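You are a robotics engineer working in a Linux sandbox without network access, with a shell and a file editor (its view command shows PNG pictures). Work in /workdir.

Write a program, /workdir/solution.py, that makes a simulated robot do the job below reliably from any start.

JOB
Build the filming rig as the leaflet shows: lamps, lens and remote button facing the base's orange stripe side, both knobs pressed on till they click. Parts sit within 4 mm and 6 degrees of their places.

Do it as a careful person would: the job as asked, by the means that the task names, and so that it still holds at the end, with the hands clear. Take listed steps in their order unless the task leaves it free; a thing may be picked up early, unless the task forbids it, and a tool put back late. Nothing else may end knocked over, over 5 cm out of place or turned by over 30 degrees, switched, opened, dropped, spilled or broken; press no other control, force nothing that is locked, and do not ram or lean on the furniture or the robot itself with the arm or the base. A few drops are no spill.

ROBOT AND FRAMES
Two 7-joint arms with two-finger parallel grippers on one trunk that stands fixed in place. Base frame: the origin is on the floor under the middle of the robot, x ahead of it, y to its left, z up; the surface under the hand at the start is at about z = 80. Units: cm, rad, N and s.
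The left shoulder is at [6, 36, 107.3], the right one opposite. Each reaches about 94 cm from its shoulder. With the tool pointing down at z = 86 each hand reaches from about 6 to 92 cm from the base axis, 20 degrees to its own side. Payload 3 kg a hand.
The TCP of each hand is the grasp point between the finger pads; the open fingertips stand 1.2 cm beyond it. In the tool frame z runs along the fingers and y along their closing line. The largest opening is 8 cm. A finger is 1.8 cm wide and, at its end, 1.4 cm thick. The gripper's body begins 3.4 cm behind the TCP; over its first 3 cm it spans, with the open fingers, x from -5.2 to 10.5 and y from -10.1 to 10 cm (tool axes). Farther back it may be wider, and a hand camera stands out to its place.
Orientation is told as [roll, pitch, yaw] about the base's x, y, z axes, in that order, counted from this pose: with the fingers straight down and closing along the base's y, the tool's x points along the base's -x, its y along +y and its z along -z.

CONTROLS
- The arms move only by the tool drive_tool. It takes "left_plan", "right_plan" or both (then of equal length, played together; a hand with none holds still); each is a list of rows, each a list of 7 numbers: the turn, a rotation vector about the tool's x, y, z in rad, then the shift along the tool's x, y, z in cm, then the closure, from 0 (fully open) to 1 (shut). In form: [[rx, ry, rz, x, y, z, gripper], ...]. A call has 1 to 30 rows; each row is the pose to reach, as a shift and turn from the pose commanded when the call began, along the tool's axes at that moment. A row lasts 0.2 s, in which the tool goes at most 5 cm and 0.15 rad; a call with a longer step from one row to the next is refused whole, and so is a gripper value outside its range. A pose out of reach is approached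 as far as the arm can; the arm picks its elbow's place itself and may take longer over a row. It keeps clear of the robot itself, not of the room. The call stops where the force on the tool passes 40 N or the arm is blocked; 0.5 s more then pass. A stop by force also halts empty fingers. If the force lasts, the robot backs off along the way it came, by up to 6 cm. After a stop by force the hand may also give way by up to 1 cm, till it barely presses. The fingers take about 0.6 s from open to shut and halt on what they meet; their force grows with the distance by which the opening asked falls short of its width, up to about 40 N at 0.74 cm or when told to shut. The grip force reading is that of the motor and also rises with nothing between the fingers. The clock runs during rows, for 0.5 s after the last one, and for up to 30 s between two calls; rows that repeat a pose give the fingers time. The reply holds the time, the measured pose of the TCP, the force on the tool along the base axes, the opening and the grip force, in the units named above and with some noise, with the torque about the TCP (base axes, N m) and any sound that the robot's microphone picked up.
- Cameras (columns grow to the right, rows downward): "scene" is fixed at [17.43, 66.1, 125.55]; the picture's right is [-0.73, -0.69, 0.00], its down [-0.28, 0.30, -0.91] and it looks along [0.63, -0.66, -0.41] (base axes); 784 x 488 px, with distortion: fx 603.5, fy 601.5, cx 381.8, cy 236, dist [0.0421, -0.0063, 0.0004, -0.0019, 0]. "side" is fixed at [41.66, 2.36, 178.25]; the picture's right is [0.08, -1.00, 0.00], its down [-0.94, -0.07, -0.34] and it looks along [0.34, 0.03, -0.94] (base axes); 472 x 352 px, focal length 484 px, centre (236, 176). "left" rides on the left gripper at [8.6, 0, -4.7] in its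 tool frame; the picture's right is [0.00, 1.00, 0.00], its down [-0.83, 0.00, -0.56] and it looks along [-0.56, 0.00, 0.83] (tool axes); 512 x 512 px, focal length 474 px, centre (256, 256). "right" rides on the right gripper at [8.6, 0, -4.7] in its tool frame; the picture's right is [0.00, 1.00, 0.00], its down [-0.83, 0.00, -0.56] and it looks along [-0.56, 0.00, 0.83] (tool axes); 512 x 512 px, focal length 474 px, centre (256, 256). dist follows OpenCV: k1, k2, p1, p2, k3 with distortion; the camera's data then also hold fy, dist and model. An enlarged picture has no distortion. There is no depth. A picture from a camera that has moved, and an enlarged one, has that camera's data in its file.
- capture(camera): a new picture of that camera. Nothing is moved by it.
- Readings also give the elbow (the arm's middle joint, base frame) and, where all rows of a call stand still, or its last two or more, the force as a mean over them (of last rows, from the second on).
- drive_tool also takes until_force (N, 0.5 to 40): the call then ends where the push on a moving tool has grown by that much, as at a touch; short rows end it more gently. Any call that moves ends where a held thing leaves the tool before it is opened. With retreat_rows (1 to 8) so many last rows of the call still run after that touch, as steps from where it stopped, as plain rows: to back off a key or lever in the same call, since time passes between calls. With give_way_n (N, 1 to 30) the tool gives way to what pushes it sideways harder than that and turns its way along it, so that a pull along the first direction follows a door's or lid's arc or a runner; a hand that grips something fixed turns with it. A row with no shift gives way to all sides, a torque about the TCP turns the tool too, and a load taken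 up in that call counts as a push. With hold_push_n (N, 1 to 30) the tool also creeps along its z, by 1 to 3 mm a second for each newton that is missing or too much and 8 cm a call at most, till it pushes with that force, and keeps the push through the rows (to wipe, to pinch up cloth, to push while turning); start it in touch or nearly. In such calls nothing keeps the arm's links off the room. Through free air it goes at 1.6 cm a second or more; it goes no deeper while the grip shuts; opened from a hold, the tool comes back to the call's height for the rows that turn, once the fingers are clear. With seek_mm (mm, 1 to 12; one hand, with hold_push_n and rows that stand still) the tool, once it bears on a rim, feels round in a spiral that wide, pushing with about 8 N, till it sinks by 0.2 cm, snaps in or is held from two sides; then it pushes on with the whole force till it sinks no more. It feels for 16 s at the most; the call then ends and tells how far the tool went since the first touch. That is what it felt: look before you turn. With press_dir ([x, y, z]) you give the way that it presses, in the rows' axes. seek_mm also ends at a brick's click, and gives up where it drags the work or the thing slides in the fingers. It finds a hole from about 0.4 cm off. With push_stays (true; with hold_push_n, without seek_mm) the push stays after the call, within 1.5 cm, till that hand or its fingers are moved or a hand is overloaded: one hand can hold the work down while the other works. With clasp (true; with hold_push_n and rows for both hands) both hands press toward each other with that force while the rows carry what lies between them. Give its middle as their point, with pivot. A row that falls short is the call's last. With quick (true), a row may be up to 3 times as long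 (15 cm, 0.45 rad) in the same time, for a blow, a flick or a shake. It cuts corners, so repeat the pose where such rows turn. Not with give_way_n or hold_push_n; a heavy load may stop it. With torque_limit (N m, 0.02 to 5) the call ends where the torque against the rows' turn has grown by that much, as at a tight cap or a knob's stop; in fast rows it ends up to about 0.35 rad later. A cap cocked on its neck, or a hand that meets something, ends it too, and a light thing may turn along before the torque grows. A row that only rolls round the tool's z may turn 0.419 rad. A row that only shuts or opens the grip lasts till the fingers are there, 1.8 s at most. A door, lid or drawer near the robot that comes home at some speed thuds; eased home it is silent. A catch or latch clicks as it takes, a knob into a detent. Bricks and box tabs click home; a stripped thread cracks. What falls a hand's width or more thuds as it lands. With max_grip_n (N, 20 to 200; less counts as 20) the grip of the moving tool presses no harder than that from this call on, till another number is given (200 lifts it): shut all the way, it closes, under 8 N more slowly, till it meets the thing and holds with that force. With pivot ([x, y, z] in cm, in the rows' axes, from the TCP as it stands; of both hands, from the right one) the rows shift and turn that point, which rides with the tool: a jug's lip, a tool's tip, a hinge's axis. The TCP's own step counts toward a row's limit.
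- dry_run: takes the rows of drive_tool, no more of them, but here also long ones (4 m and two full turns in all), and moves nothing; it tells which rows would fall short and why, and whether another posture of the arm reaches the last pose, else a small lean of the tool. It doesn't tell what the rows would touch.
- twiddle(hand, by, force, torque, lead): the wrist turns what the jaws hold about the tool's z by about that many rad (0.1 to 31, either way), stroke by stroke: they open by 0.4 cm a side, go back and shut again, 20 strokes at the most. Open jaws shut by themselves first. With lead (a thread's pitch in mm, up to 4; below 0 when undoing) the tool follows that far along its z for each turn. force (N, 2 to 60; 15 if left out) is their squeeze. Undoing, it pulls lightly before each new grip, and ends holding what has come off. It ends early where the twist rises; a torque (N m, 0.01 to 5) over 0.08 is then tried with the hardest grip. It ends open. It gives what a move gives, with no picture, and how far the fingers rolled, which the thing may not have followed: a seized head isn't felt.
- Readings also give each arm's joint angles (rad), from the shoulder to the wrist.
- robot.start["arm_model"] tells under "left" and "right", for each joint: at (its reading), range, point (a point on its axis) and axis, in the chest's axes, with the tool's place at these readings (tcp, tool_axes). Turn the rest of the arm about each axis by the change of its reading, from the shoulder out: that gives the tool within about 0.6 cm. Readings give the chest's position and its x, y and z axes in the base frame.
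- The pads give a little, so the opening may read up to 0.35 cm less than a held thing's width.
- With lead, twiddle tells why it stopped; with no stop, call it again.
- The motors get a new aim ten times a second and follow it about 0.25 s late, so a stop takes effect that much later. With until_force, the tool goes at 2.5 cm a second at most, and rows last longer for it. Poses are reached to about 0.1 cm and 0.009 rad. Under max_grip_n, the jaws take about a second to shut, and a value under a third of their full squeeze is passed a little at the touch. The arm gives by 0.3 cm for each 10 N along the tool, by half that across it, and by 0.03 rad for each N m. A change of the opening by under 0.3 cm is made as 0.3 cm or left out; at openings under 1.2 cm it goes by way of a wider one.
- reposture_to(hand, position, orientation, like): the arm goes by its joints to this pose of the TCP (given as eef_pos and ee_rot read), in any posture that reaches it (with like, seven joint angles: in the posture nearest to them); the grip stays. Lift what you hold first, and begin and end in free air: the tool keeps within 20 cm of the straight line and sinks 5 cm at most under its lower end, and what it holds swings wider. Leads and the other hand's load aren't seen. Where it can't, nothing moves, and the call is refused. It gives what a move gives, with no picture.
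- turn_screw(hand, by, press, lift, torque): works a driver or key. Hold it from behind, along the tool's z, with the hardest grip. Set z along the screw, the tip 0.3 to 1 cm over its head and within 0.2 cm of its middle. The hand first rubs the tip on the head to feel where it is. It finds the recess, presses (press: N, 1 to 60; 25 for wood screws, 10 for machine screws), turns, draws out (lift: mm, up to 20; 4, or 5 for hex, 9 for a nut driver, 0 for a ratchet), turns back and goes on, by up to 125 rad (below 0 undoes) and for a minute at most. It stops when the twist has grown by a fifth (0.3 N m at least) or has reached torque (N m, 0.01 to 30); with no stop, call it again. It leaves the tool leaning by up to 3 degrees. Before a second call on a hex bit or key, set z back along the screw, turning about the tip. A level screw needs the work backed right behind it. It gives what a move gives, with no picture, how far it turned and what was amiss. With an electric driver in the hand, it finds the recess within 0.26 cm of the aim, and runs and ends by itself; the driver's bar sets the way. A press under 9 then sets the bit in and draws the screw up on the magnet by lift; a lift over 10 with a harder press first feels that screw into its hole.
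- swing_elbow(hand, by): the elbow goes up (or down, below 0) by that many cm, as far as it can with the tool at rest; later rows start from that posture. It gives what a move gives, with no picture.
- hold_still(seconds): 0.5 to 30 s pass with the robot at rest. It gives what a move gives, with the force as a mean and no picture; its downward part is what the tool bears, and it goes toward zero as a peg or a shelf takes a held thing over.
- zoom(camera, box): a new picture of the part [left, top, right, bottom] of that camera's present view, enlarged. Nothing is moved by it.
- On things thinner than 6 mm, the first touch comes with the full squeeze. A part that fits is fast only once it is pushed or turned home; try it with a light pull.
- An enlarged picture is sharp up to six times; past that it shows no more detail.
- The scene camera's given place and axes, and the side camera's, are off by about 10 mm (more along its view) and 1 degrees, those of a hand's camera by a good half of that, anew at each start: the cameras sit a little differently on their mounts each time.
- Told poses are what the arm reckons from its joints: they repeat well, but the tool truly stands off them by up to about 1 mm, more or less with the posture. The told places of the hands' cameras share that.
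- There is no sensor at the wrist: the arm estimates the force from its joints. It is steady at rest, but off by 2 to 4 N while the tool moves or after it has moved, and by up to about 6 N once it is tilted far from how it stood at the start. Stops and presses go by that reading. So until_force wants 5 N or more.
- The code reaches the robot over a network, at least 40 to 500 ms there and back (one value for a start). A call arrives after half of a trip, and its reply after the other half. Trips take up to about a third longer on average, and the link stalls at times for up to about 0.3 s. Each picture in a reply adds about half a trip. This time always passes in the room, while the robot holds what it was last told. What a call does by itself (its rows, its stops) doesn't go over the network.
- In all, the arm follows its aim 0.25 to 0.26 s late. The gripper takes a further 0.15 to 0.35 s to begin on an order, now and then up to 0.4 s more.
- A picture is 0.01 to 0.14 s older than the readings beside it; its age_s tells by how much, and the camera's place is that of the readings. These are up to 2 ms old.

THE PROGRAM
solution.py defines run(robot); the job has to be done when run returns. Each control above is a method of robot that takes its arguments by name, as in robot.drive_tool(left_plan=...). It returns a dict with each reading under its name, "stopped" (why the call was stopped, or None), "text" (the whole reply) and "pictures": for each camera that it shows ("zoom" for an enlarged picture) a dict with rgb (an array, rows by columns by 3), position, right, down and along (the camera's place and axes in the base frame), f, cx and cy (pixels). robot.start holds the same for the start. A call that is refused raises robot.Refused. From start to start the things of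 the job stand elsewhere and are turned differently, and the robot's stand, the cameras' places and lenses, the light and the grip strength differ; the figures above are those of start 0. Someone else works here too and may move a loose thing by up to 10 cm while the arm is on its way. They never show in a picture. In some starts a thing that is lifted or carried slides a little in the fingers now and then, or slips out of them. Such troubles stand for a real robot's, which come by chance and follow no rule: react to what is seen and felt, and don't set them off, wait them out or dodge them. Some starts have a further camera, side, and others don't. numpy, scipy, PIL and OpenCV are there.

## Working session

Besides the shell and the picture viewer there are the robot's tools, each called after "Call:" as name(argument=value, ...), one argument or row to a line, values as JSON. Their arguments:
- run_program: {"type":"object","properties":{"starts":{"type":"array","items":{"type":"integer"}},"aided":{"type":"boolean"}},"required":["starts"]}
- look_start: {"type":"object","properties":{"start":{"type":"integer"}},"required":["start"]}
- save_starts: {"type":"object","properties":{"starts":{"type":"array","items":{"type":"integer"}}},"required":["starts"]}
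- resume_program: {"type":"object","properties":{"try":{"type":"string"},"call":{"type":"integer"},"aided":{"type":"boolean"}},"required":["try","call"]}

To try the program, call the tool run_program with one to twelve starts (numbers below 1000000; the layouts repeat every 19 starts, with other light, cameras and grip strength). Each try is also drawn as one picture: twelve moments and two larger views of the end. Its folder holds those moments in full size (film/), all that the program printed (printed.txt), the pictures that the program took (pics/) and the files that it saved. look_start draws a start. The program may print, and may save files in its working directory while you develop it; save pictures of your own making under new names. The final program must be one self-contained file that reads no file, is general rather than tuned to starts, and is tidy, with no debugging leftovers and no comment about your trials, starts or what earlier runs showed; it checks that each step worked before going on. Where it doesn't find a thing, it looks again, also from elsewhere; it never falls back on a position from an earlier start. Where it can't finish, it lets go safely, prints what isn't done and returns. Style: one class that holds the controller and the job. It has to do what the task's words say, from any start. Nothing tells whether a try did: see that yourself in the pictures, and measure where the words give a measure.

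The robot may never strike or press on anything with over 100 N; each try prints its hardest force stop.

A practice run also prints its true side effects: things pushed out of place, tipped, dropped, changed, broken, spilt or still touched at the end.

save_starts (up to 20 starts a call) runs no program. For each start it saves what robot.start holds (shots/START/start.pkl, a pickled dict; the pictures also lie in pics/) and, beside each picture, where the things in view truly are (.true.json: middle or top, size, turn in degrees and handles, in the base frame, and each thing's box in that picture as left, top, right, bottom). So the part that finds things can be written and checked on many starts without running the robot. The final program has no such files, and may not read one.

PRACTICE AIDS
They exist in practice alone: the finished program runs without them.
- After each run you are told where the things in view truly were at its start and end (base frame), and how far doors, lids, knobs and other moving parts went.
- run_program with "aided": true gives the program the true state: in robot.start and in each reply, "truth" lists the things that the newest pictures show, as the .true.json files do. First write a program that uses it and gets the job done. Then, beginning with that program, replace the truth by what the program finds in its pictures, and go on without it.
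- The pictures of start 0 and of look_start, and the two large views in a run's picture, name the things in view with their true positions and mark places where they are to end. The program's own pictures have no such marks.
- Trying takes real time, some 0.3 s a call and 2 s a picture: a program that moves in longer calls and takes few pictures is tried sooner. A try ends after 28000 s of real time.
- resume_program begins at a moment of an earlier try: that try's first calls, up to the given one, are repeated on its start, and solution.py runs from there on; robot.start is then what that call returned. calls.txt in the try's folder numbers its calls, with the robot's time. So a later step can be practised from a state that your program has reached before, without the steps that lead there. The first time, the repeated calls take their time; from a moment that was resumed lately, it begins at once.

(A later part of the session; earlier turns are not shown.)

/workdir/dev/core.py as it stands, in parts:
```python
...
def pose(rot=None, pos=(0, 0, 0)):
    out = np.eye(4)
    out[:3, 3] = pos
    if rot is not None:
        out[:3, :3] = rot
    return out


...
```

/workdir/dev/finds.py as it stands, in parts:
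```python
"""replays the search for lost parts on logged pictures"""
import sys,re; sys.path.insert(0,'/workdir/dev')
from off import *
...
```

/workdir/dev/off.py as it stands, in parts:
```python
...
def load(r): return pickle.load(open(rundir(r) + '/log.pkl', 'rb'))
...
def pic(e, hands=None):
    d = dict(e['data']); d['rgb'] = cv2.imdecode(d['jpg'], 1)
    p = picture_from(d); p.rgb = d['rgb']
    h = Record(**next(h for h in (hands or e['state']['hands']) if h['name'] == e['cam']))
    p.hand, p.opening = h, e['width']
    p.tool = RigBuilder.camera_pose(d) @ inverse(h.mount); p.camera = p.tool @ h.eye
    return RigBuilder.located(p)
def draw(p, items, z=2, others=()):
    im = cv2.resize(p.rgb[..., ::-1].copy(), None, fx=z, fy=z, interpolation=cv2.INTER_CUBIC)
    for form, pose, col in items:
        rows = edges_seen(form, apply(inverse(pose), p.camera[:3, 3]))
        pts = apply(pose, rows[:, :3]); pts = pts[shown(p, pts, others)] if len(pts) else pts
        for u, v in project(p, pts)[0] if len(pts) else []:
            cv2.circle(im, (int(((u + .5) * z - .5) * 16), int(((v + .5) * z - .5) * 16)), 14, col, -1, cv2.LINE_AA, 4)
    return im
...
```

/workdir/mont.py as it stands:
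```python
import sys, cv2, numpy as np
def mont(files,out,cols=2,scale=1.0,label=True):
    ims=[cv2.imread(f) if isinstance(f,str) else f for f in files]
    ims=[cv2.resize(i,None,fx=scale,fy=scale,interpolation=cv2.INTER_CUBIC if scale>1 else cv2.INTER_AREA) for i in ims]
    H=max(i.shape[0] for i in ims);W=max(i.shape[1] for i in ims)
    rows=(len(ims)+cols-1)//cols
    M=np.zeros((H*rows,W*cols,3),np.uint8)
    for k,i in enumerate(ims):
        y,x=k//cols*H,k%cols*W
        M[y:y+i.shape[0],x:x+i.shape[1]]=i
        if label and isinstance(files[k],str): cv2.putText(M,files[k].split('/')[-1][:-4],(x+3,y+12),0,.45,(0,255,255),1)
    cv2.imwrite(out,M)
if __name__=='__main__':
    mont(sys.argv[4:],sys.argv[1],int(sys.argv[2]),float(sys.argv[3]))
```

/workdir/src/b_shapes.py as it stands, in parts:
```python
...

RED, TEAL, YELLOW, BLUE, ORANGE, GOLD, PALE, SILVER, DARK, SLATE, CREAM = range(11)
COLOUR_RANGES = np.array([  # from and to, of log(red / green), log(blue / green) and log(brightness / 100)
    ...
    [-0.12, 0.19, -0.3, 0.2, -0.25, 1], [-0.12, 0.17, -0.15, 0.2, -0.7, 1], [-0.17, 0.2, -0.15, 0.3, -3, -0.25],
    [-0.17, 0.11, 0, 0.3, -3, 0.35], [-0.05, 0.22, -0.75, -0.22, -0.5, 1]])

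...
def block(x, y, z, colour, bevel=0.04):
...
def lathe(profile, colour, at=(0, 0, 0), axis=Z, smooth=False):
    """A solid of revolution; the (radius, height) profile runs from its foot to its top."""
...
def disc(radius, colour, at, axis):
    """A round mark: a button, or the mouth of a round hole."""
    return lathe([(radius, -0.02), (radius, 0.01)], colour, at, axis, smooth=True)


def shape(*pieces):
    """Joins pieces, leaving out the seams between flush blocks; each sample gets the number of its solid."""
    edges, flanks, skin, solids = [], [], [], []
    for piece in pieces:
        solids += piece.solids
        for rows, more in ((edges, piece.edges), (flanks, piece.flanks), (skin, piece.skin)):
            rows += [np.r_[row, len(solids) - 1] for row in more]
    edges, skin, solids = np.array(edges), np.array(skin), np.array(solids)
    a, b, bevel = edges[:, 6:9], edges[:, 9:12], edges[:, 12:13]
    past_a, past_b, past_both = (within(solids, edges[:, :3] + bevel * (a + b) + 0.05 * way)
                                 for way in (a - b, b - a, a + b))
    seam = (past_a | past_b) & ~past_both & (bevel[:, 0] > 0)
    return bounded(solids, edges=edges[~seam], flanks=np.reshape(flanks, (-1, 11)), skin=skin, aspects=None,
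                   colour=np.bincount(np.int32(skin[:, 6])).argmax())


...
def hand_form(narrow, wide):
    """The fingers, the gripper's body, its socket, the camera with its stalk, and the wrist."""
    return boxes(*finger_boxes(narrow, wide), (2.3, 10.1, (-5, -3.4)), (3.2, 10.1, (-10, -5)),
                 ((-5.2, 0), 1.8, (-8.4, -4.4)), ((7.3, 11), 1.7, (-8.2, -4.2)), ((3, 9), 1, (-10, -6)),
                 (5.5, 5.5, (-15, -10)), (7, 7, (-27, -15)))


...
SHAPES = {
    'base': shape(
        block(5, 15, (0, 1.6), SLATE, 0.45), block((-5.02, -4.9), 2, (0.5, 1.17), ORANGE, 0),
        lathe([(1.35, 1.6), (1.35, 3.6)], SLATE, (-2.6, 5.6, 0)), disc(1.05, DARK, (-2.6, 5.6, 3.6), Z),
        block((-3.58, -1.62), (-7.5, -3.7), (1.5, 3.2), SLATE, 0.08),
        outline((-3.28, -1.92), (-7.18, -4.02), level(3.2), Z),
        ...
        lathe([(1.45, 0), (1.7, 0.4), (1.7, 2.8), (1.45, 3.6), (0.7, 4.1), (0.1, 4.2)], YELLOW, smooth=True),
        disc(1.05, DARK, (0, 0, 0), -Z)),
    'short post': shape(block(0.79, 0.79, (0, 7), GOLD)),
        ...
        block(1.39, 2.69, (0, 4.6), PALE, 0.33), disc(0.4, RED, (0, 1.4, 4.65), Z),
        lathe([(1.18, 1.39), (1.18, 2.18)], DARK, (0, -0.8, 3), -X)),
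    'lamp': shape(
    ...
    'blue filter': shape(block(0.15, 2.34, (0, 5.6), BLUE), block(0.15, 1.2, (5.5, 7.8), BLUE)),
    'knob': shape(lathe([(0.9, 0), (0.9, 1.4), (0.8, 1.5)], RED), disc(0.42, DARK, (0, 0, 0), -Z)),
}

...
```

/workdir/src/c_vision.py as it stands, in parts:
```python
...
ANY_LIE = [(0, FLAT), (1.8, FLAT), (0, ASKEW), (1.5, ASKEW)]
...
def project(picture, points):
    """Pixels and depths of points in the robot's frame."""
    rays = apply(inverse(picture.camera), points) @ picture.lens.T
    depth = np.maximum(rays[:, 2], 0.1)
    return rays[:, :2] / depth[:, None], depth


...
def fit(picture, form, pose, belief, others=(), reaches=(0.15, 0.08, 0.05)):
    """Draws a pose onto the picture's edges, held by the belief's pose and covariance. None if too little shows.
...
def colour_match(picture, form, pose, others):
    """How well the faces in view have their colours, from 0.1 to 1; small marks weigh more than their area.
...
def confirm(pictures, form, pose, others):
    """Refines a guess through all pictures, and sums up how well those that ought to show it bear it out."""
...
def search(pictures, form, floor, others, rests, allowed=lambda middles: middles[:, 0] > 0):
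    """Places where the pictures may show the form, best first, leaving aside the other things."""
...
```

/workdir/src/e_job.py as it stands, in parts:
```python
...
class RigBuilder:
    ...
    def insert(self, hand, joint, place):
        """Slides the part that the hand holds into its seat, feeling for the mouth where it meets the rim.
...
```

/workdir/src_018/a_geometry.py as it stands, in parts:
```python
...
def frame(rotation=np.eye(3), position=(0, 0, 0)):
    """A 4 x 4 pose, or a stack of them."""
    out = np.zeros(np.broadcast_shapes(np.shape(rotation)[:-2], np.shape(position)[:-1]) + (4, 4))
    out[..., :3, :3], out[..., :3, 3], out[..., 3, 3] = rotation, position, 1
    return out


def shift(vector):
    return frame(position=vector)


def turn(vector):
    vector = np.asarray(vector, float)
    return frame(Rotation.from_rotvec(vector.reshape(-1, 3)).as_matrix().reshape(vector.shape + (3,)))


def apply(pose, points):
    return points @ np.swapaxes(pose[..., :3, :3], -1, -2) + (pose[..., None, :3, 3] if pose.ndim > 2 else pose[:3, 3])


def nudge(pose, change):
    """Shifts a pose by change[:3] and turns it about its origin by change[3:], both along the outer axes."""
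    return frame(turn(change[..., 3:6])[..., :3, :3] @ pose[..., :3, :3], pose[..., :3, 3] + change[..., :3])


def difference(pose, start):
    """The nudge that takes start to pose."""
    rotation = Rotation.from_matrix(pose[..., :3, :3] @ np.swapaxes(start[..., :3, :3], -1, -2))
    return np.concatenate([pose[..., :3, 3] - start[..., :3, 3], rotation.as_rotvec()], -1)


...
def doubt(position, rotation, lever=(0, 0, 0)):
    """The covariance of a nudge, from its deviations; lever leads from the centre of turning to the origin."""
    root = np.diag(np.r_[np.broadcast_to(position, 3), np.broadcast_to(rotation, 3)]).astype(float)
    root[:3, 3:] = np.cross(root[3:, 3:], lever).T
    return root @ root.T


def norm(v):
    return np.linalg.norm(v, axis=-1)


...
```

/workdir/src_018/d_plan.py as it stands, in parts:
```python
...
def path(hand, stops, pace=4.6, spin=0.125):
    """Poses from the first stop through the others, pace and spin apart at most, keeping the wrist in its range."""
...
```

View /tmp/a.png

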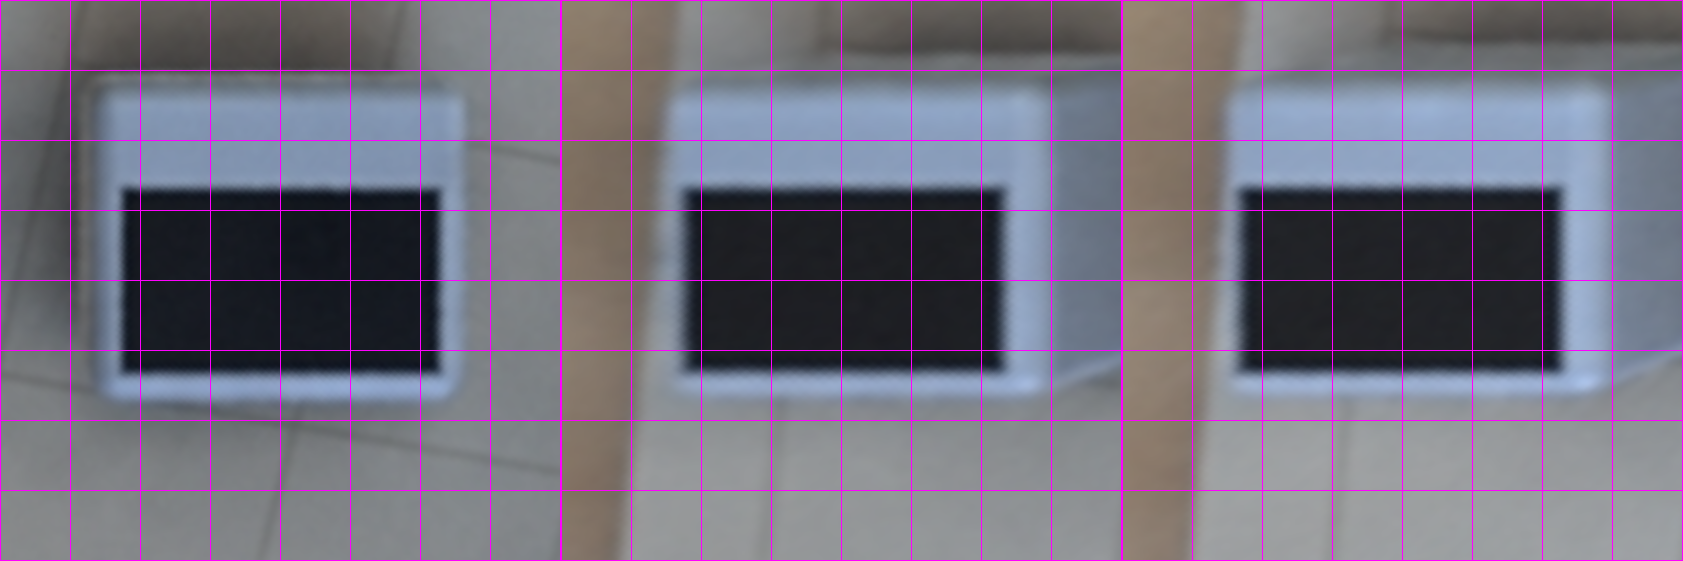

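```bash
cd /workdir; grep -nE "PLAN|DONE|EXC in adv|FOUND|DROP|INSPECTED" runs/020_start17/trace.txt | cut -c1-200 | tail -32; grep -nE "remote" runs/020_start7/trace.txt | cut -c1-200 | head -70
```

```text
1052:[1199.8 c471] PLAN left knob left cost 2.0 w1.8  [0.  0.  1.7] [  1. -15.] 3 17.8 -> [  0. -12.] 0 3.9 cpu 1.1
1062:[1208.9 c478] DROP knob row 0
1065:[1210.4 c478] EXC in advance RuntimeError('the knob slipped out of the fingers')
1121:[1220.2 c483] INSPECTED open ['left knob'] lost ['knob']
1143:[1258.6 c497] FOUND knob [73.1  27.64 81.25] [-0.  -0.1 40.2] cpu 25 err [ -6.7   43.64 -16.65] tilt 3/0 BIG
1144:[1258.6 c498] PLAN left knob left cost 2.0 w1.8  [0.  0.  1.7] [ -5. -14.] -20 17.5 -> [ -0. -12.] 0 4.0 cpu 1.0
1220:[1362.4 c525] EXC in advance RuntimeError('the knob does not go into its seat')
1223:[1364.0 c527] PLAN left knob left cost 2.7 w1.8  [ 0.013 -0.032  1.547] [  0. -14.] 0 3.8 -> [  0. -14.] 0 4.7 cpu 0.2
1286:[1440.5 c548] EXC in advance RuntimeError('the knob does not go into its seat')
1289:[1442.2 c550] PLAN left knob left cost 4.1 w1.8 STATION [57.  6. 80.] [ 0.004 -0.031  1.543] [  0. -14.] 0 3.9 -> [ -9. -15.] -30 26.9 cpu 1.7
1304:[1454.6 c558] PLAN left knob left cost 2.0 w1.8  [0.  0.  1.7] [ -7. -13.] -30 26.3 -> [  0. -12.] 0 3.9 cpu 1.2
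1380:[1544.5 c585] EXC in advance RuntimeError('the knob does not go into its seat')
1383:[1546.1 c587] PLAN left knob left cost 2.6 w1.8  [-0.012  0.03   1.644] [ -0. -13.] 0 3.8 -> [ -0. -14.] 0 4.6 cpu 0.2
1448:[1624.7 c608] EXC in advance RuntimeError('the knob does not go into its seat')
1451:[1626.4 c610] PLAN left knob left cost 3.8 w1.8 STATION [57.  6. 80.] [-0.019  0.033  1.644] [  0. -13.] 0 3.8 -> [ -9. -15.] -30 26.8 cpu 1.9
1466:[1639.2 c618] PLAN left knob left cost 2.5 w1.8  [0.  0.  1.7] [ 7. 13.] -30 16.1 -> [ -0. -12.] -180 4.0 cpu 1.3
1535:[1733.2 c646] EXC in advance RuntimeError('the knob does not go into its seat')
1538:[1734.8 c648] PLAN left knob left cost 3.0 w1.8  [-0.032 -0.003  1.564] [ -0. -12.] -180 3.4 -> [ -0. -12.] -180 4.2 cpu 1.8
1593:[1812.9 c669] EXC in advance RuntimeError('the knob does not go into its seat')
1596:[1814.6 c671] PLAN left knob left cost 4.0 w1.8 STATION [57.  6. 80.] [-0.039 -0.004  1.556] [ -0. -12.] -180 3.4 -> [ 8. 13.] -30 16.1 cpu 1.6
1612:[1831.0 c680] PLAN left knob left cost 2.5 w1.8  [0.  0.  1.7] [ 8. 13.] -30 16.2 -> [ -0. -12.] -180 4.0 cpu 1.1
1675:[1922.9 c708] EXC in advance RuntimeError('the knob does not go into its seat')
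1678:[1924.5 c710] PLAN left knob left cost 3.1 w1.8  [0.064 0.012 1.553] [ -0. -12.] -180 3.5 -> [  0. -12.] -180 4.3 cpu 2.1
1731:[2003.6 c731] EXC in advance RuntimeError('the knob does not go into its seat')
1734:[2005.2 c733] PLAN left knob left cost 4.0 w1.8 STATION [57.  6. 80.] [0.069 0.013 1.546] [  0. -12.] -180 3.2 -> [ 7. 13.] -30 16.0 cpu 2.0
1749:[2029.4 c743] PLAN left knob right cost 3.5 w1.8  [0.  0.  1.7] [ 12. -21.] 30 21.6 -> [ -0. -21.] 0 1.3 cpu 4.1
1817:[2118.2 c770] EXC in advance RuntimeError('the knob does not go into its seat')
1820:[2119.8 c772] PLAN left knob right cost 3.7 w1.8  [-0.053  0.008  1.625] [ -0. -23.] 0 1.3 -> [ -0. -24.] 0 2.0 cpu 1.8
1877:[2198.2 c793] EXC in advance RuntimeError('the knob does not go into its seat')
1880:[2199.8 c795] PLAN left knob right cost 4.2 w1.8 STATION [67.  6. 80.] [-0.085  0.011  1.624] [ -0. -24.] 0 1.4 -> [ 13. -23.] 30 14.1 cpu 1.9
1895:[2212.8 c803] PLAN left knob right cost 3.5 w1.8  [0.  0.  1.7] [ 12. -21.] 30 13.4 -> [  0. -21.] 0 1.2 cpu 4.5
1965:[2305.1 c830] EXC in advance RuntimeError('the knob does not go into its seat')
1:[   0.0 c0] to drop ['short post', 'remote', 'blue filter', 'left battery', 'right knob']
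33:[  53.7 c26]    remote (array([ 58.74, -31.53,  83.5 ]), array([-0.3, -0.6, -0.6]))
91:[ 123.2 c47] PLAN remote right cost 1.0 w3  [0.  0.  4.2] [-0. -1.] -1 27.9 -> [0. 0.] 0 18.6 cpu 0.3
94:[ 126.2 c49]   obs remote q0.87 s0.76 d[0.02 0.03 0.07] [ 0.3 -0.3  0.6] sd[0.09 0.03 0.08]
95:[ 126.2 c49]   trk remote True err [-0.05 -0.01  0.07] tilt 0/1
101:[ 134.0 c54] DROP remote row 2
103:[ 136.1 c54] EXC in insert RuntimeError('the remote slipped out of the fingers')
104:[ 136.1 c54] EXC in advance RuntimeError('the remote slipped out of the fingers')
119:[ 146.4 c59] INSPECTED open ['remote', 'windshield', 'right post'] lost ['remote']
125:[ 157.8 c63]   reject remote q0.20 e-9 [ 63.7 -15.7  85.2] 
134:[ 176.2 c70]   accept remote q0.87 e115 [ 59.8 -18.5  81.9] err [0.02 0.01 0.04] tilt 106/73
135:[ 176.2 c70]   pick remote 3 0.45 cpu 21
141:[ 208.8 c75]   accept remote q0.86 e182 [ 59.8 -18.5  81.9] err [0.02 0.01 0.04] tilt 106/73
142:[ 208.8 c75]   pick remote 5 0.42000000000000004 cpu 28
143:[ 208.8 c75] FOUND remote [ 59.82 -18.49  81.94] [ 96.9 -26.  133.2] cpu 53 err [0.02 0.01 0.04] tilt 106/73
144:[ 208.8 c76] PLAN remote right cost 7.9 w3 STATION [ 57. -21.  80.] [0.88 0.   4.2 ] [12. 14.] 160 19.3 -> [-40. -40.] 135 31.8 cpu 1.8
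148:[ 247.4 c79]   obs remote q0.97 s1.00 d[-0.18 -0.03  0.05] [ 0.3  0.1 -0.1] sd[0.07 0.04 0.06]
149:[ 247.4 c79]   trk remote True err [-0.16 -0.03  0.08] tilt 106/74
157:[ 259.2 c85]   obs remote q0.72 s1.00 d[-0.01  0.01  0.03] [ 0.3  0.3 -0.2] sd[0.09 0.09 0.08]
158:[ 259.2 c85]   trk remote True err [-0.13 -0.03 -0.06] tilt 179/1
164:[ 267.4 c90]   obs remote q0.78 s1.00 d[-0.08 -0.07  0.02] [-0.2 -0.4 -0.4] sd[0.03 0.03 0.1 ]
165:[ 267.4 c90]   trk remote True err [-0.11 -0.11  0.03] tilt 180/0
167:[ 267.4 c91] PLAN remote right cost 1.4 w3  [0.  0.  4.2] [-0. -0.] 134 27.5 -> [0. 0.] 0 18.6 cpu 0.2
170:[ 271.8 c93]   obs remote q0.43 s1.00 d[-0.2   0.21  0.06] [ 2.1  1.5 -0.4] sd[0.04 0.05 0.1 ]
171:[ 271.8 c93]   obs remote q0.37 s1.00 d[ 0.01 -0.07 -0.03] [-2.  -1.7  0.1] sd[0.07 0.07 0.11]
172:[ 271.8 c93]   trk remote True err [-0.23 -0.01  0.02] tilt 180/3
181:[ 286.2 c100]   obs remote q0.35 s0.56 d[-0.17  0.02  0.02] [0.1 1.  0.1] sd[0.08 0.02 0.07]
182:[ 286.2 c100]   obs remote q0.46 s1.00 d[-0.25  0.02 -2.31] [ 0.1 -0.7 -0.1] sd[0.07 0.04 0.09]
183:[ 286.2 c100]   obs remote q0.46 s1.00 d[-0.32  0.01 -2.23] [ 0.1  0.9 -0.1] sd[0.08 0.04 0.09]
184:[ 286.2 c100]   trk remote False err [ 0.17  0.01 -0.07] tilt 179/0
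189:[ 289.8 c102]   obs remote q0.35 s0.56 d[-0.17 -0.01 -0.01] [-0.1  0.9  0.1] sd[0.09 0.02 0.08]
190:[ 289.8 c102]   obs remote q0.47 s1.00 d[ 0.51  0.   -2.03] [  0.  -11.6  -0.1] sd[0.08 0.05 0.09]
191:[ 289.8 c102]   obs remote q0.45 s0.99 d[ 0.66  0.   -1.96] [  0.  -13.9  -0.2] sd[0.09 0.05 0.09]
192:[ 289.8 c102]   trk remote False err [ 0.2   0.03 -0.01] tilt 179/0
197:[ 297.6 c106]   obs remote q0.43 s1.00 d[-0.2   0.15 -0.07] [0.2 0.4 0.2] sd[0.05 0.03 0.09]
198:[ 297.6 c106]   obs remote q0.35 s1.00 d[-0.18  0.18  0.31] [ 0.1 -1.4 10.6] sd[0.07 0.03 0.12]
199:[ 297.6 c106]   trk remote True err [ 0.07  0.04 -0.08] tilt 180/1
202:[ 297.6 c106] EXC in insert RuntimeError('the remote or the base is not where it was')
203:[ 297.6 c106] EXC in advance RuntimeError('the remote or the base is not where it was')
218:[ 309.3 c111] INSPECTED open ['remote', 'windshield', 'right post'] lost []
221:[ 313.6 c113] PLAN remote left cost 1.7 w3  [0.  0.  4.2] [0. 0.] 0 12.1 -> [ 0. -0.] 0 2.6 cpu 0.2
224:[ 318.1 c115]   obs remote q0.47 s1.00 d[ 0.01 -0.03 -0.02] [-0.   0.8  0.2] sd[0.05 0.03 0.09]
225:[ 318.1 c115]   obs remote q0.47 s1.00 d[ 0.03 -0.02 -0.07] [0.1 1.  0.3] sd[0.06 0.03 0.1 ]
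226:[ 318.1 c115]   trk remote True err [ 0.09  0.   -0.06] tilt 180/1
234:[ 327.9 c121]   obs remote q0.37 s0.63 d[-0.1   0.02  0.07] [ 0.2  0.4 -0. ] sd[0.08 0.02 0.07]
235:[ 327.9 c121]   obs remote q0.34 s0.62 d[-0.16  0.01  0.14] [ 0.1  0.2 -0.1] sd[0.11 0.02 0.1 ]
236:[ 327.9 c121]   obs remote q0.34 s0.62 d[-0.16  0.01  0.14] [ 0.1  0.3 -0.1] sd[0.12 0.02 0.1 ]
237:[ 327.9 c121]   trk remote False err [ 0.12 -0.01 -0.02] tilt 180/0
242:[ 331.6 c123]   obs remote q0.35 s0.62 d[-0.04  0.02  0.  ] [ 0.2  0.2 -0. ] sd[0.08 0.02 0.07]
243:[ 331.6 c123]   obs remote q0.45 s0.99 d[ 0.82  0.   -1.9 ] [  0.1 -16.2  -0.1] sd[0.1  0.04 0.12]
244:[ 331.6 c123]   obs remote q0.43 s0.96 d[ 0.76  0.01 -1.82] [  0.2 -15.9  -0.1] sd[0.1  0.05 0.12]
245:[ 331.6 c123]   trk remote False err [ 0.18 -0.02 -0.03] tilt 180/0
250:[ 339.9 c127]   obs remote q0.50 s1.00 d[-0.07  0.02  0.01] [0.1 0.7 0.2] sd[0.05 0.03 0.09]
251:[ 339.9 c127]   obs remote q0.49 s1.00 d[-0.09  0.02  0.04] [0.1 0.7 0.2] sd[0.07 0.03 0.11]
252:[ 339.9 c127]   trk remote True err [ 0.11  0.   -0.05] tilt 180/1
255:[ 339.9 c127] EXC in insert RuntimeError('the remote or the base is not where it was')
256:[ 339.9 c127] EXC in advance RuntimeError('the remote or the base is not where it was')
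271:[ 351.4 c132] INSPECTED open ['remote', 'windshield', 'right post'] lost []
273:[ 351.4 c133] PLAN remote left cost 2.0 w3  [0.  0.  4.2] [0. 0.] -180 12.0 -> [0. 0.] -180 2.5 cpu 0.2
277:[ 362.7 c136]   obs remote q0.94 s1.00 d[-0.15  0.09  0.08] [-0.1 -0.3 -0.4] sd[0.05 0.02 0.08]
278:[ 362.7 c136]   trk remote True err [-0.07  0.1   0.04] tilt 180/0
286:[ 372.2 c142]   obs remote q0.99 s0.48 d[ 0.06 -0.03  0.05] [-0.2 -0.3  0.1] sd[0.07 0.02 0.06]
287:[ 372.2 c142]   trk remote True err [-0.16  0.16  0.06] tilt 180/0
292:[ 376.5 c144]   obs remote q0.98 s0.48 d[0.03 0.   0.01] [-0.  -0.1  0.1] sd[0.07 0.02 0.06]
293:[ 376.5 c144]   trk remote True err [-0.16  0.1   0.06] tilt 180/0
303:[ 384.8 c148]   obs remote q0.95 s0.66 d[ 0.01  0.02 -0.01] [-0.  -0.1  0.2] sd[0.07 0.03 0.07]
304:[ 384.8 c148]   trk remote True err [-0.06  0.12  0.05] tilt 180/0
305:[ 384.8 c148] DONE remote [0. 0. 0.] [0. 0. 0.] abs [ 64.63 -15.5   84.76] [-0.1  0.1 -0. ]
408:[ 488.0 c197]   obs remote q0.54 s0.72 d[-0.03 -0.    0.  ] [-0.3  0.  -0.4] sd[0.05 0.08 0.08]
409:[ 488.0 c197]   obs remote q0.55 s0.75 d[-0.05  0.01  0.1 ] [-1.4 -0.1 -0.4] sd[0.11 0.26 0.29]
```

```bash
cd /workdir; cat > /tmp/kn.py <<'E'
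import sys; sys.path.insert(0,'/workdir/dev')
from off import *
ims=[]
for r in ('020_start17','020_start7','020_start10','020_start14','017_start0','017_start2','017_start3','017_start18'):
    L=load(r); c=[(i,f) for i,e in enumerate(L['log']) for f in e['fits'][:1] if f['kind']=='knob' and f['pose'] is not None]
    if not c: continue
    pick=c[:2]+(c[5:11] if r=='020_start17' else c[4:6])
    for i,f in pick:
        p=pic(L['log'][i],L['end']['hands']); u=project(p,apply(f['pose'],np.array([[0,0,.75],[0,0,1.5],[.65,0,1.5]])))[0]
        v=[p.rgb[int(y)-1:int(y)+2,int(x)-1:int(x)+2].mean((0,1)).round() for x,y in u[1:]]
        im=cv2.getRectSubPix(p.rgb[...,::-1].copy(),(110,110),tuple(map(float,u[0]))); im=cv2.resize(im,None,fx=2,fy=2)
        cv2.putText(im,f'{r[-7:]} {i} q{f["q"]:.2f}',(2,14),0,.45,(255,255,0),1); ims.append(im); print(r,i,v)
mont(ims,'/tmp/a.png',8,1)
E
OMP_NUM_THREADS=1 python3 /tmp/kn.py
```

```text
020_start17 127 [array([165.,  88., 100.]), array([166.,  83.,  94.])]
020_start17 128 [array([112.,  76.,  92.]), array([117.,  66.,  78.])]
020_start17 132 [array([136., 125., 162.]), array([144., 118., 152.])]
020_start17 134 [array([181., 107., 128.]), array([176., 104., 123.])]
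020_start17 144 [array([68., 15.,  9.]), array([167.,  98., 116.])]
020_start17 145 [array([79., 36., 38.]), array([182., 167., 205.])]
020_start17 146 [array([72., 34., 36.]), array([154., 135., 163.])]
020_start17 147 [array([80., 39., 41.]), array([114.,  84., 101.])]
020_start7 128 [array([133.,  49.,  45.]), array([132.,  50.,  46.])]
020_start7 137 [array([185.,  98., 112.]), array([183.,  96., 106.])]
020_start7 140 [array([142., 131., 157.]), array([153., 129., 153.])]
020_start7 142 [array([171., 110., 136.]), array([170., 111., 138.])]
020_start14 135 [array([164.,  68.,  65.]), array([165.,  71.,  68.])]
017_start0 80 [array([146.,  57.,  51.]), array([148.,  59.,  50.])]
017_start0 81 [array([98., 39., 36.]), array([108.,  44.,  40.])]
017_start0 85 [array([169., 174., 211.]), array([178., 174., 210.])]
017_start0 86 [array([180., 185., 228.]), array([189., 181., 223.])]
017_start3 75 [array([166., 100., 119.]), array([168., 100., 120.])]
017_start3 76 [array([180., 180., 225.]), array([182., 181., 227.])]
017_start3 80 [array([153., 150., 188.]), array([166., 162., 202.])]
017_start3 81 [array([155., 151., 188.]), array([156., 149., 186.])]
017_start18 70 [array([164., 109., 134.]), array([167., 111., 134.])]
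017_start18 71 [array([nan, nan, nan]), array([nan, nan, nan])]/tmp/kn.py:10: RuntimeWarning: Mean of empty slice.
  v=[p.rgb[int(y)-1:int(y)+2,int(x)-1:int(x)+2].mean((0,1)).round() for x,y in u[1:]]
numpy/_core/_methods.py:136: RuntimeWarning: invalid value encountered in divide
  ret = um.true_divide(
```

View /tmp/a.png

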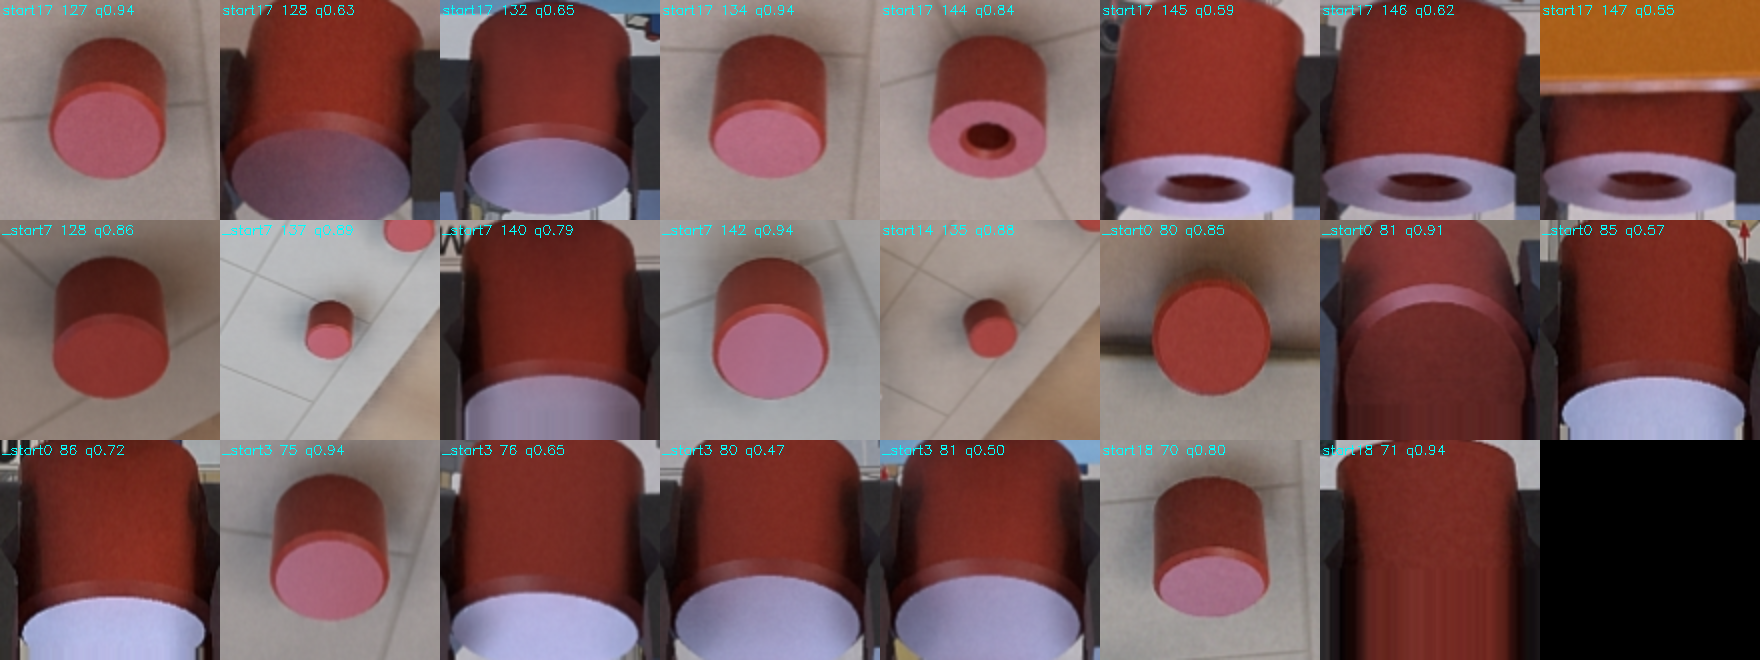

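```bash
cd /workdir; cat > /tmp/kn2.py <<'E'
import sys; sys.path.insert(0,'/workdir/dev')
from off import *
body=lambda: lathe([(0.9, 0), (0.9, 1.4), (0.8, 1.5)], RED)
V={'old':SHAPES['knob'],'red':shape(body(),disc(0.42,RED,(0,0,0),-Z)),
   'two':shape(body(),disc(0.43,RED,(0,0,0),-Z),disc(0.32,RED,(0,0,0.08),-Z)),
   'dbl':shape(body(),*[disc(0.43,RED,(0,0,0),-Z)]*2)}
flip=shift(.75*Z)@turn(np.pi*X)@shift(-.75*Z)
for r in ('020_start17','020_start7','017_start0','017_start3','017_start18'):
    L=load(r); c=[(i,f) for i,e in enumerate(L['log']) for f in e['fits'][:1] if f['kind']=='knob' and f['pose'] is not None]
    pick=c[:2]+(c[5:10] if r=='020_start17' else c[4:6])
    if r=='020_start17': pick+=[(i,c[7][1]) for i in (141,142,143)]
    for i,f in pick:
        p=pic(L['log'][i],L['end']['hands']); s=f'{r[-7:]} {i:4d} '
        for n,form in V.items():
            o=[fit(p,form,f['pose']@F,Record(pose=f['pose']@F,cov=doubt(.1,.03))) for F in (np.eye(4),flip)]
            s+=f' | {n} '+' '.join(f'q{x.quality:.2f} e{x.evidence:4.1f}' if x else 'None' for x in o)
        print(s)
E
OMP_NUM_THREADS=1 python3 /tmp/kn2.py
```

```text
start17  127  | old q0.94 e29.7 q0.62 e14.0 | red q0.94 e29.7 q0.79 e21.5 | two q0.94 e29.7 q0.79 e21.5 | dbl q0.94 e29.7 q0.73 e20.6
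start17  128  | old q0.63 e10.6 q0.39 e 2.7 | red q0.63 e10.6 q0.47 e 5.7 | two q0.63 e10.6 q0.48 e 5.7 | dbl q0.63 e10.6 q0.42 e 4.2
start17  132  | old q0.66 e11.0 q0.43 e 4.3 | red q0.66 e11.0 q0.51 e 6.9 | two q0.66 e11.0 q0.51 e 7.0 | dbl q0.66 e11.0 q0.41 e 4.3
start17  134  | old q0.94 e29.8 q0.57 e11.9 | red q0.94 e29.8 q0.77 e20.6 | two q0.94 e29.8 q0.77 e20.6 | dbl q0.94 e29.8 q0.71 e19.6
start17  144  | old q0.84 e24.9 q0.71 e17.9 | red q0.84 e24.9 q0.94 e28.0 | two q0.84 e24.9 q0.94 e28.1 | dbl q0.84 e24.9 q0.93 e30.3
start17  145  | old q0.60 e 9.4 q0.61 e10.6 | red q0.60 e 9.4 q0.76 e15.8 | two q0.60 e 9.4 q0.78 e16.5 | dbl q0.60 e 9.4 q0.79 e19.7
start17  146  | old q0.63 e10.3 q0.63 e10.7 | red q0.63 e10.3 q0.79 e16.0 | two q0.63 e10.3 q0.79 e16.0 | dbl q0.63 e10.3 q0.79 e19.1
start17  141  | old q0.88 e26.4 q0.54 e11.3 | red q0.88 e26.4 q0.67 e17.7 | two q0.88 e26.4 q0.65 e17.0 | dbl q0.88 e26.4 q0.55 e15.4
start17  142  | old q0.88 e26.8 q0.62 e16.0 | red q0.88 e26.8 q0.79 e24.6 | two q0.88 e26.8 q0.77 e23.6 | dbl q0.88 e26.8 q0.70 e22.0
start17  143  | old q0.87 e25.8 q0.55 e11.7 | red q0.87 e25.8 q0.67 e17.9 | two q0.87 e25.8 q0.67 e17.8 | dbl q0.87 e25.8 q0.59 e15.6
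_start7  128  | old q0.86 e25.4 q0.61 e13.9 | red q0.86 e25.4 q0.77 e21.0 | two q0.86 e25.4 q0.77 e21.1 | dbl q0.86 e25.4 q0.70 e19.6
_start7  137  | old q0.87 e26.5 q0.54 e12.1 | red q0.87 e26.5 q0.68 e19.1 | two q0.87 e26.5 q0.68 e19.1 | dbl q0.87 e26.5 q0.61 e17.4
_start7  140  | old q0.78 e 9.3 q0.58 e 5.7 | red q0.78 e 9.3 q0.65 e 7.2 | two q0.78 e 9.3 q0.65 e 7.2 | dbl q0.78 e 9.3 q0.57 e 6.1
_start7  142  | old q0.94 e29.6 q0.60 e13.6 | red q0.94 e29.6 q0.76 e20.8 | two q0.94 e29.6 q0.76 e20.8 | dbl q0.94 e29.6 q0.69 e19.4
_start0   80  | old q0.85 e25.2 q0.56 e11.3 | red q0.85 e25.2 q0.73 e18.8 | two q0.85 e25.2 q0.73 e18.5 | dbl q0.85 e25.2 q0.67 e17.3
_start0   81  | old q0.89 e12.1 q0.49 e 3.6 | red q0.89 e12.1 q0.73 e 8.5 | two q0.89 e12.1 q0.73 e 8.5 | dbl q0.89 e12.1 q0.64 e 7.7
_start0   85  | old q0.69 e 7.8 q0.54 e 5.0 | red q0.69 e 7.8 q0.63 e 7.1 | two q0.69 e 7.8 q0.63 e 7.1 | dbl q0.69 e 7.8 q0.53 e 5.5
_start0   86  | old q0.72 e 8.4 q0.62 e 7.0 | red q0.72 e 8.4 q0.63 e 7.0 | two q0.72 e 8.4 q0.63 e 7.0 | dbl q0.72 e 8.4 q0.54 e 5.8
_start3   75  | old q0.94 e29.9 q0.61 e13.8 | red q0.94 e29.9 q0.76 e20.8 | two q0.94 e29.9 q0.77 e20.9 | dbl q0.94 e29.9 q0.69 e19.4
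_start3   76  | old q0.64 e 9.7 q0.54 e 8.2 | red q0.64 e 9.7 q0.54 e 8.2 | two q0.64 e 9.7 q0.54 e 8.2 | dbl q0.64 e 9.7 q0.44 e 5.8
_start3   80  | old q0.67 e 9.3 q0.36 e 1.6 | red q0.67 e 9.3 q0.44 e 3.6 | two q0.67 e 9.3 q0.44 e 3.6 | dbl q0.67 e 9.3 q0.33 e 0.7
_start3   81  | old q0.70 e10.2 q0.40 e 2.6 | red q0.70 e10.2 q0.48 e 4.9 | two q0.70 e10.2 q0.48 e 4.9 | dbl q0.70 e10.2 q0.36 e 2.0
start18   70  | old q0.80 e22.8 q0.56 e12.2 | red q0.80 e22.8 q0.71 e18.9 | two q0.80 e22.8 q0.71 e19.2 | dbl q0.80 e22.8 q0.62 e17.0
start18   71  | old q0.94 e 6.4 q0.82 e 8.3 | red q0.94 e 6.4 q0.82 e 8.3 | two q0.94 e 6.4 q0.82 e 8.3 | dbl q0.94 e 6.4 q0.82 e 8.3
```

```bash
cd /workdir; cat > /tmp/kn3.py <<'E'
import sys; sys.path.insert(0,'/workdir/dev')
from off import *
body=lambda: lathe([(0.9, 0), (0.9, 1.4), (0.8, 1.5)], RED)
form=shape(body(),disc(0.42,RED,(0,0,0),-Z))
flip=shift(.75*Z)@turn(np.pi*X)@shift(-.75*Z)
L=load('020_start17'); P=L['log'][144]['fits'][0]['pose']; ims=[]
for k,F in enumerate((np.eye(4),flip)):
  for i in (139,140,141,142,143,144):
    p=pic(L['log'][i],L['end']['hands']); x=fit(p,form,P@F,Record(pose=P@F,cov=doubt(.1,.03)))
    if not x: ims.append(np.zeros((300,300,3),np.uint8)); continue
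    u=project(p,apply(P,np.array([[0,0,.75]])))[0][0]; z=6 if i<144 else 3
    im=draw(p,[(form,x.pose,(0,255,0))] if k else [],z); im=cv2.getRectSubPix(im,(300,300),tuple(map(float,u*z))); cv2.putText(im,f'{i} q{x.quality:.2f}',(2,14),0,.5,(255,255,0),1); ims.append(im)
mont(ims,'/tmp/a.png',6,1)
E
OMP_NUM_THREADS=1 python3 /tmp/kn3.py
```

```text
(no output)
```

View /tmp/a.png

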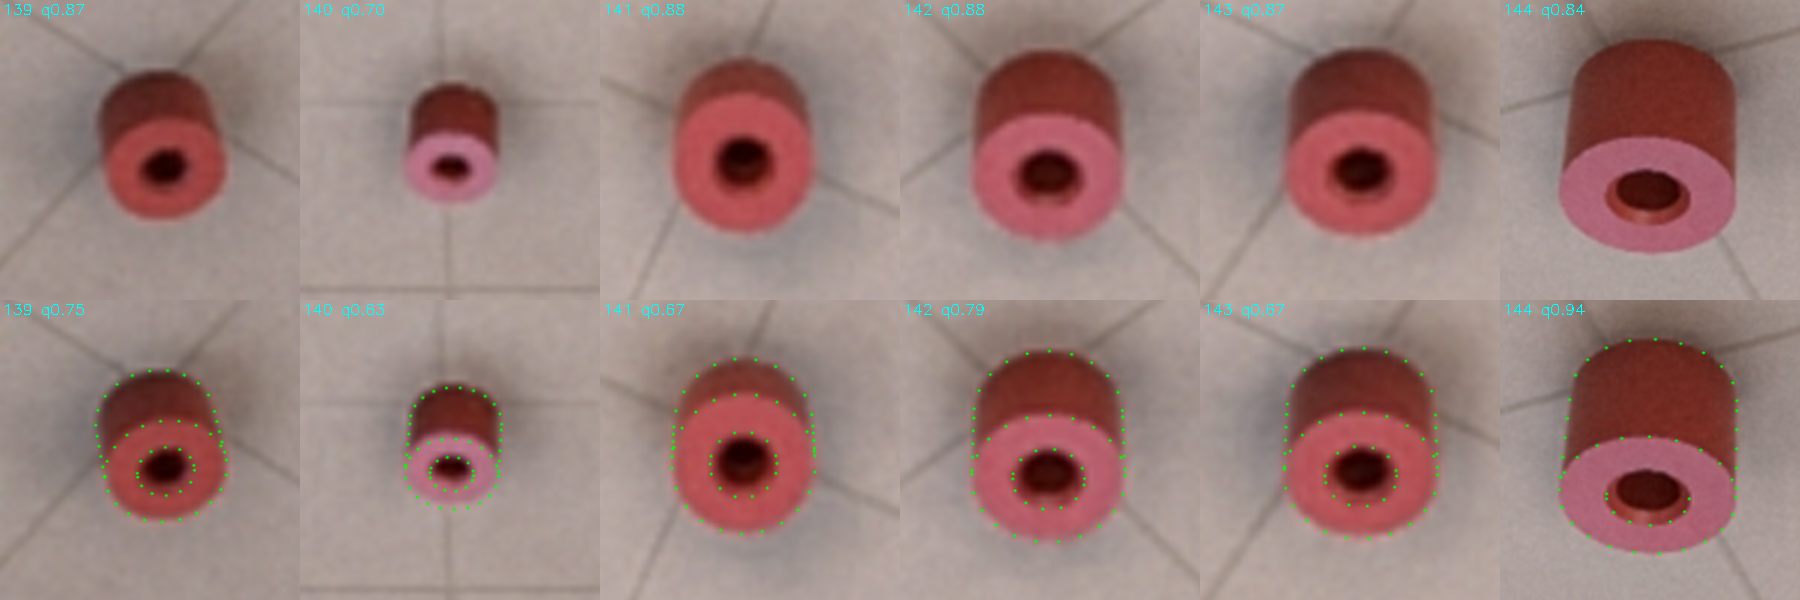

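```bash
cd /workdir; cp -r src src_020; python3 - <<'E'
import re
def sub(f,a,b,n=1):
    s=open(f).read(); assert s.count(a)==n,(a,s.count(a)); open(f,'w').write(s.replace(a,b))
B='src/b_shapes.py'
sub(B,"DARK, SLATE, CREAM = range(11)","DARK, SLATE, CREAM, SHADE, LIGHT = range(13)")
sub(B,"[-0.05, 0.22, -0.75, -0.22, -0.5, 1]])","[-0.05, 0.22, -0.75, -0.22, -0.5, 1], [-9, 9, -9, 9, -3, -0.2],\n    [-9, 9, -9, 9, 0.05, 2]])")
sub(B,'''def shape(*pieces):''','''def spot(colour, at, normal):
    """A point of a face that tells it from the opposite face."""
    return Record(edges=[], flanks=[], skin=[np.r_[at, normal, colour]] * 8, solids=[])


def shape(*pieces):''')
sub(B,"""        lathe([(1.18, 1.39), (1.18, 2.18)], DARK, (0, -0.8, 3), -X)),""","""        lathe([(1.18, 1.39), (1.18, 2.18)], DARK, (0, -0.8, 3), -X), block((1.3, 1.41), 2.25, (1.62, 4.22), DARK, 0)),""")
sub(B,"""    'knob': shape(lathe([(0.9, 0), (0.9, 1.4), (0.8, 1.5)], RED), disc(0.42, DARK, (0, 0, 0), -Z)),""",
"""    'knob': shape(
        lathe([(0.9, 0), (0.9, 1.4), (0.8, 1.5)], RED), spot(LIGHT, 1.5 * Z, Z), disc(0.37, SHADE, (0, 0, 0), -Z)),""")
sub(B,"disc(1.05, DARK, (0, 0, 0), -Z)),","disc(1.05, SHADE, (0, 0, 0), -Z)),")
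sub(B,"((-5.2, 0), 1.8, (-8.4, -4.4))","((-5.2, 0), 1.8, (-8.4, -3.6))")
E
sed -i "s/^V=.*/V={'new':SHAPES['knob']}/; /^   'two'/d; /^   'dbl'/d" /tmp/kn2.py; OMP_NUM_THREADS=1 python3 /tmp/kn2.py; OMP_NUM_THREADS=1 python3 - <<'E'
import sys; sys.path.insert(0,'/workdir/dev')
from off import *
L=load('020_start4'); ps=[pic(L['log'][i],L['end']['hands']) for i in (86,92,105)]
c=np.array([69.4,-29.5,82.3])
for h,r in ANY_LIE:
    for p in search(ps,SHAPES['camera'],80.5+h,[],r,lambda m: norm(m-c)<6)[:2]: print(h,len(r),p.quality,p.evidence,apply(p.pose,SHAPES['camera'].middle)-c,np.degrees(np.arccos(p.pose[2,:3])))
E
```

```text
start17  127  | new q0.95 e30.2 q0.63 e14.3
start17  128  | new q0.71 e13.0 q0.41 e 3.6
start17  132  | new q0.71 e12.8 q0.44 e 4.4
start17  134  | new q0.95 e30.3 q0.58 e12.2
start17  144  | new q0.68 e17.5 q0.88 e25.2
start17  145  | new q0.55 e 7.9 q0.77 e16.1
start17  146  | new q0.56 e 7.9 q0.81 e16.6
start17  141  | new q0.62 e14.2 q0.82 e25.4
start17  142  | new q0.68 e17.3 q0.84 e26.8
start17  143  | new q0.63 e14.8 q0.76 e22.0
_start7  128  | new q0.87 e25.8 q0.63 e14.7
_start7  137  | new q0.88 e27.0 q0.55 e12.4
_start7  140  | new q0.78 e 9.3 q0.61 e 6.0
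_start7  142  | new q0.95 e30.2 q0.61 e13.8
_start0   80  | new q0.87 e25.7 q0.57 e11.7
_start0   81  | new q0.91 e12.5 q0.57 e 5.4
_start0   85  | new q0.73 e 8.6 q0.49 e 4.4
_start0   86  | new q0.75 e 9.0 q0.60 e 6.7
_start3   75  | new q0.95 e30.4 q0.61 e13.9
_start3   76  | new q0.67 e10.6 q0.54 e 8.2
_start3   80  | new q0.73 e10.9 q0.36 e 1.6
_start3   81  | new q0.76 e11.8 q0.40 e 2.6
start18   70  | new q0.85 e25.1 q0.57 e12.6
start18   71  | new q0.94 e 6.4 q0.82 e 8.3
0 8 0.44459044152181626 58.22576972545099 [ 0.077 -0.052  0.203] [12.936 89.57  77.072]
0 8 0.1700116863127192 -37.41038937100481 [ 0.788 -4.026  0.387] [ 95.637  86.645 173.435]
1.8 8 0.28812734954631114 1.9619059810809532 [-0.452  0.486  0.61 ] [ 4.535 89.882 94.533]
1.8 8 0.275620410049296 -2.3659649154700944 [-0.641  0.62   0.83 ] [ 7.417 92.033 97.13 ]
0 500 0.4948383843601769 76.28866786277403 [ 0.281 -0.117 -0.264] [12.093 89.878 77.908]
0 500 0.4871162501127669 73.5544041265821 [ 0.149  0.04  -0.035] [12.593 88.246 77.534]
1.5 500 0.29003934747964205 2.5577580335711936 [-0.238 -0.638  2.941] [98.252 21.28  70.529]
1.5 500 0.30249268700453064 1.3358812749458835 [-2.271  1.902  3.464] [45.945 53.527 66.178]
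```

```bash
cd /workdir; cat > /tmp/scr3.py <<'E'
import sys; sys.path.insert(0,'/workdir/dev')
from off import *
L=load('020_start4'); ps=[pic(L['log'][i],L['end']['hands']) for i in (86,92,105)]
S=nudge(shift([69.4,-29.5,83.5]),np.array([0.481,-0.276,0.468,0.035,-0.275,1.779]))
P=S@frame(np.c_[Z,X,Y]@np.diag([1,-1,-1]))@shift([-1.41,0,-2.92]); form=SHAPES['camera']
print(np.degrees(np.arccos(P[2,:3])),apply(P,form.middle))
ims=[]
for p in ps:
    x=fit(p,form,P,Record(pose=P,cov=doubt(.1,.02))); print(x.quality,colour_match(p,form,x.pose,[]),difference(x.pose,P))
    u=project(p,apply(P,form.middle[None]))[0][0]; ims.append(cv2.getRectSubPix(draw(p,[(form,x.pose,(255,0,255))],4),(480,480),tuple(map(float,u*4))))
c=confirm(ps,form,P,[]); print(c.quality,c.evidence)
mont(ims,'/tmp/a.png',3,1)
E
OMP_NUM_THREADS=1 python3 /tmp/scr3.py
```

```text
[13.857 99.922 80.425] [ 69.536 -29.527  82.127]
0.5473855730057692 0.6961704721483252 [ 0.04  -0.007  0.012 -0.005 -0.014 -0.005]
0.6161975675822112 0.7900420092865952 [ 0.05   0.033 -0.01  -0.001 -0.016  0.001]
0.6260233710375663 0.7884947866451584 [ 0.051  0.004 -0.001 -0.004 -0.024 -0.002]
0.5650923927829954 103.28202302853725
```

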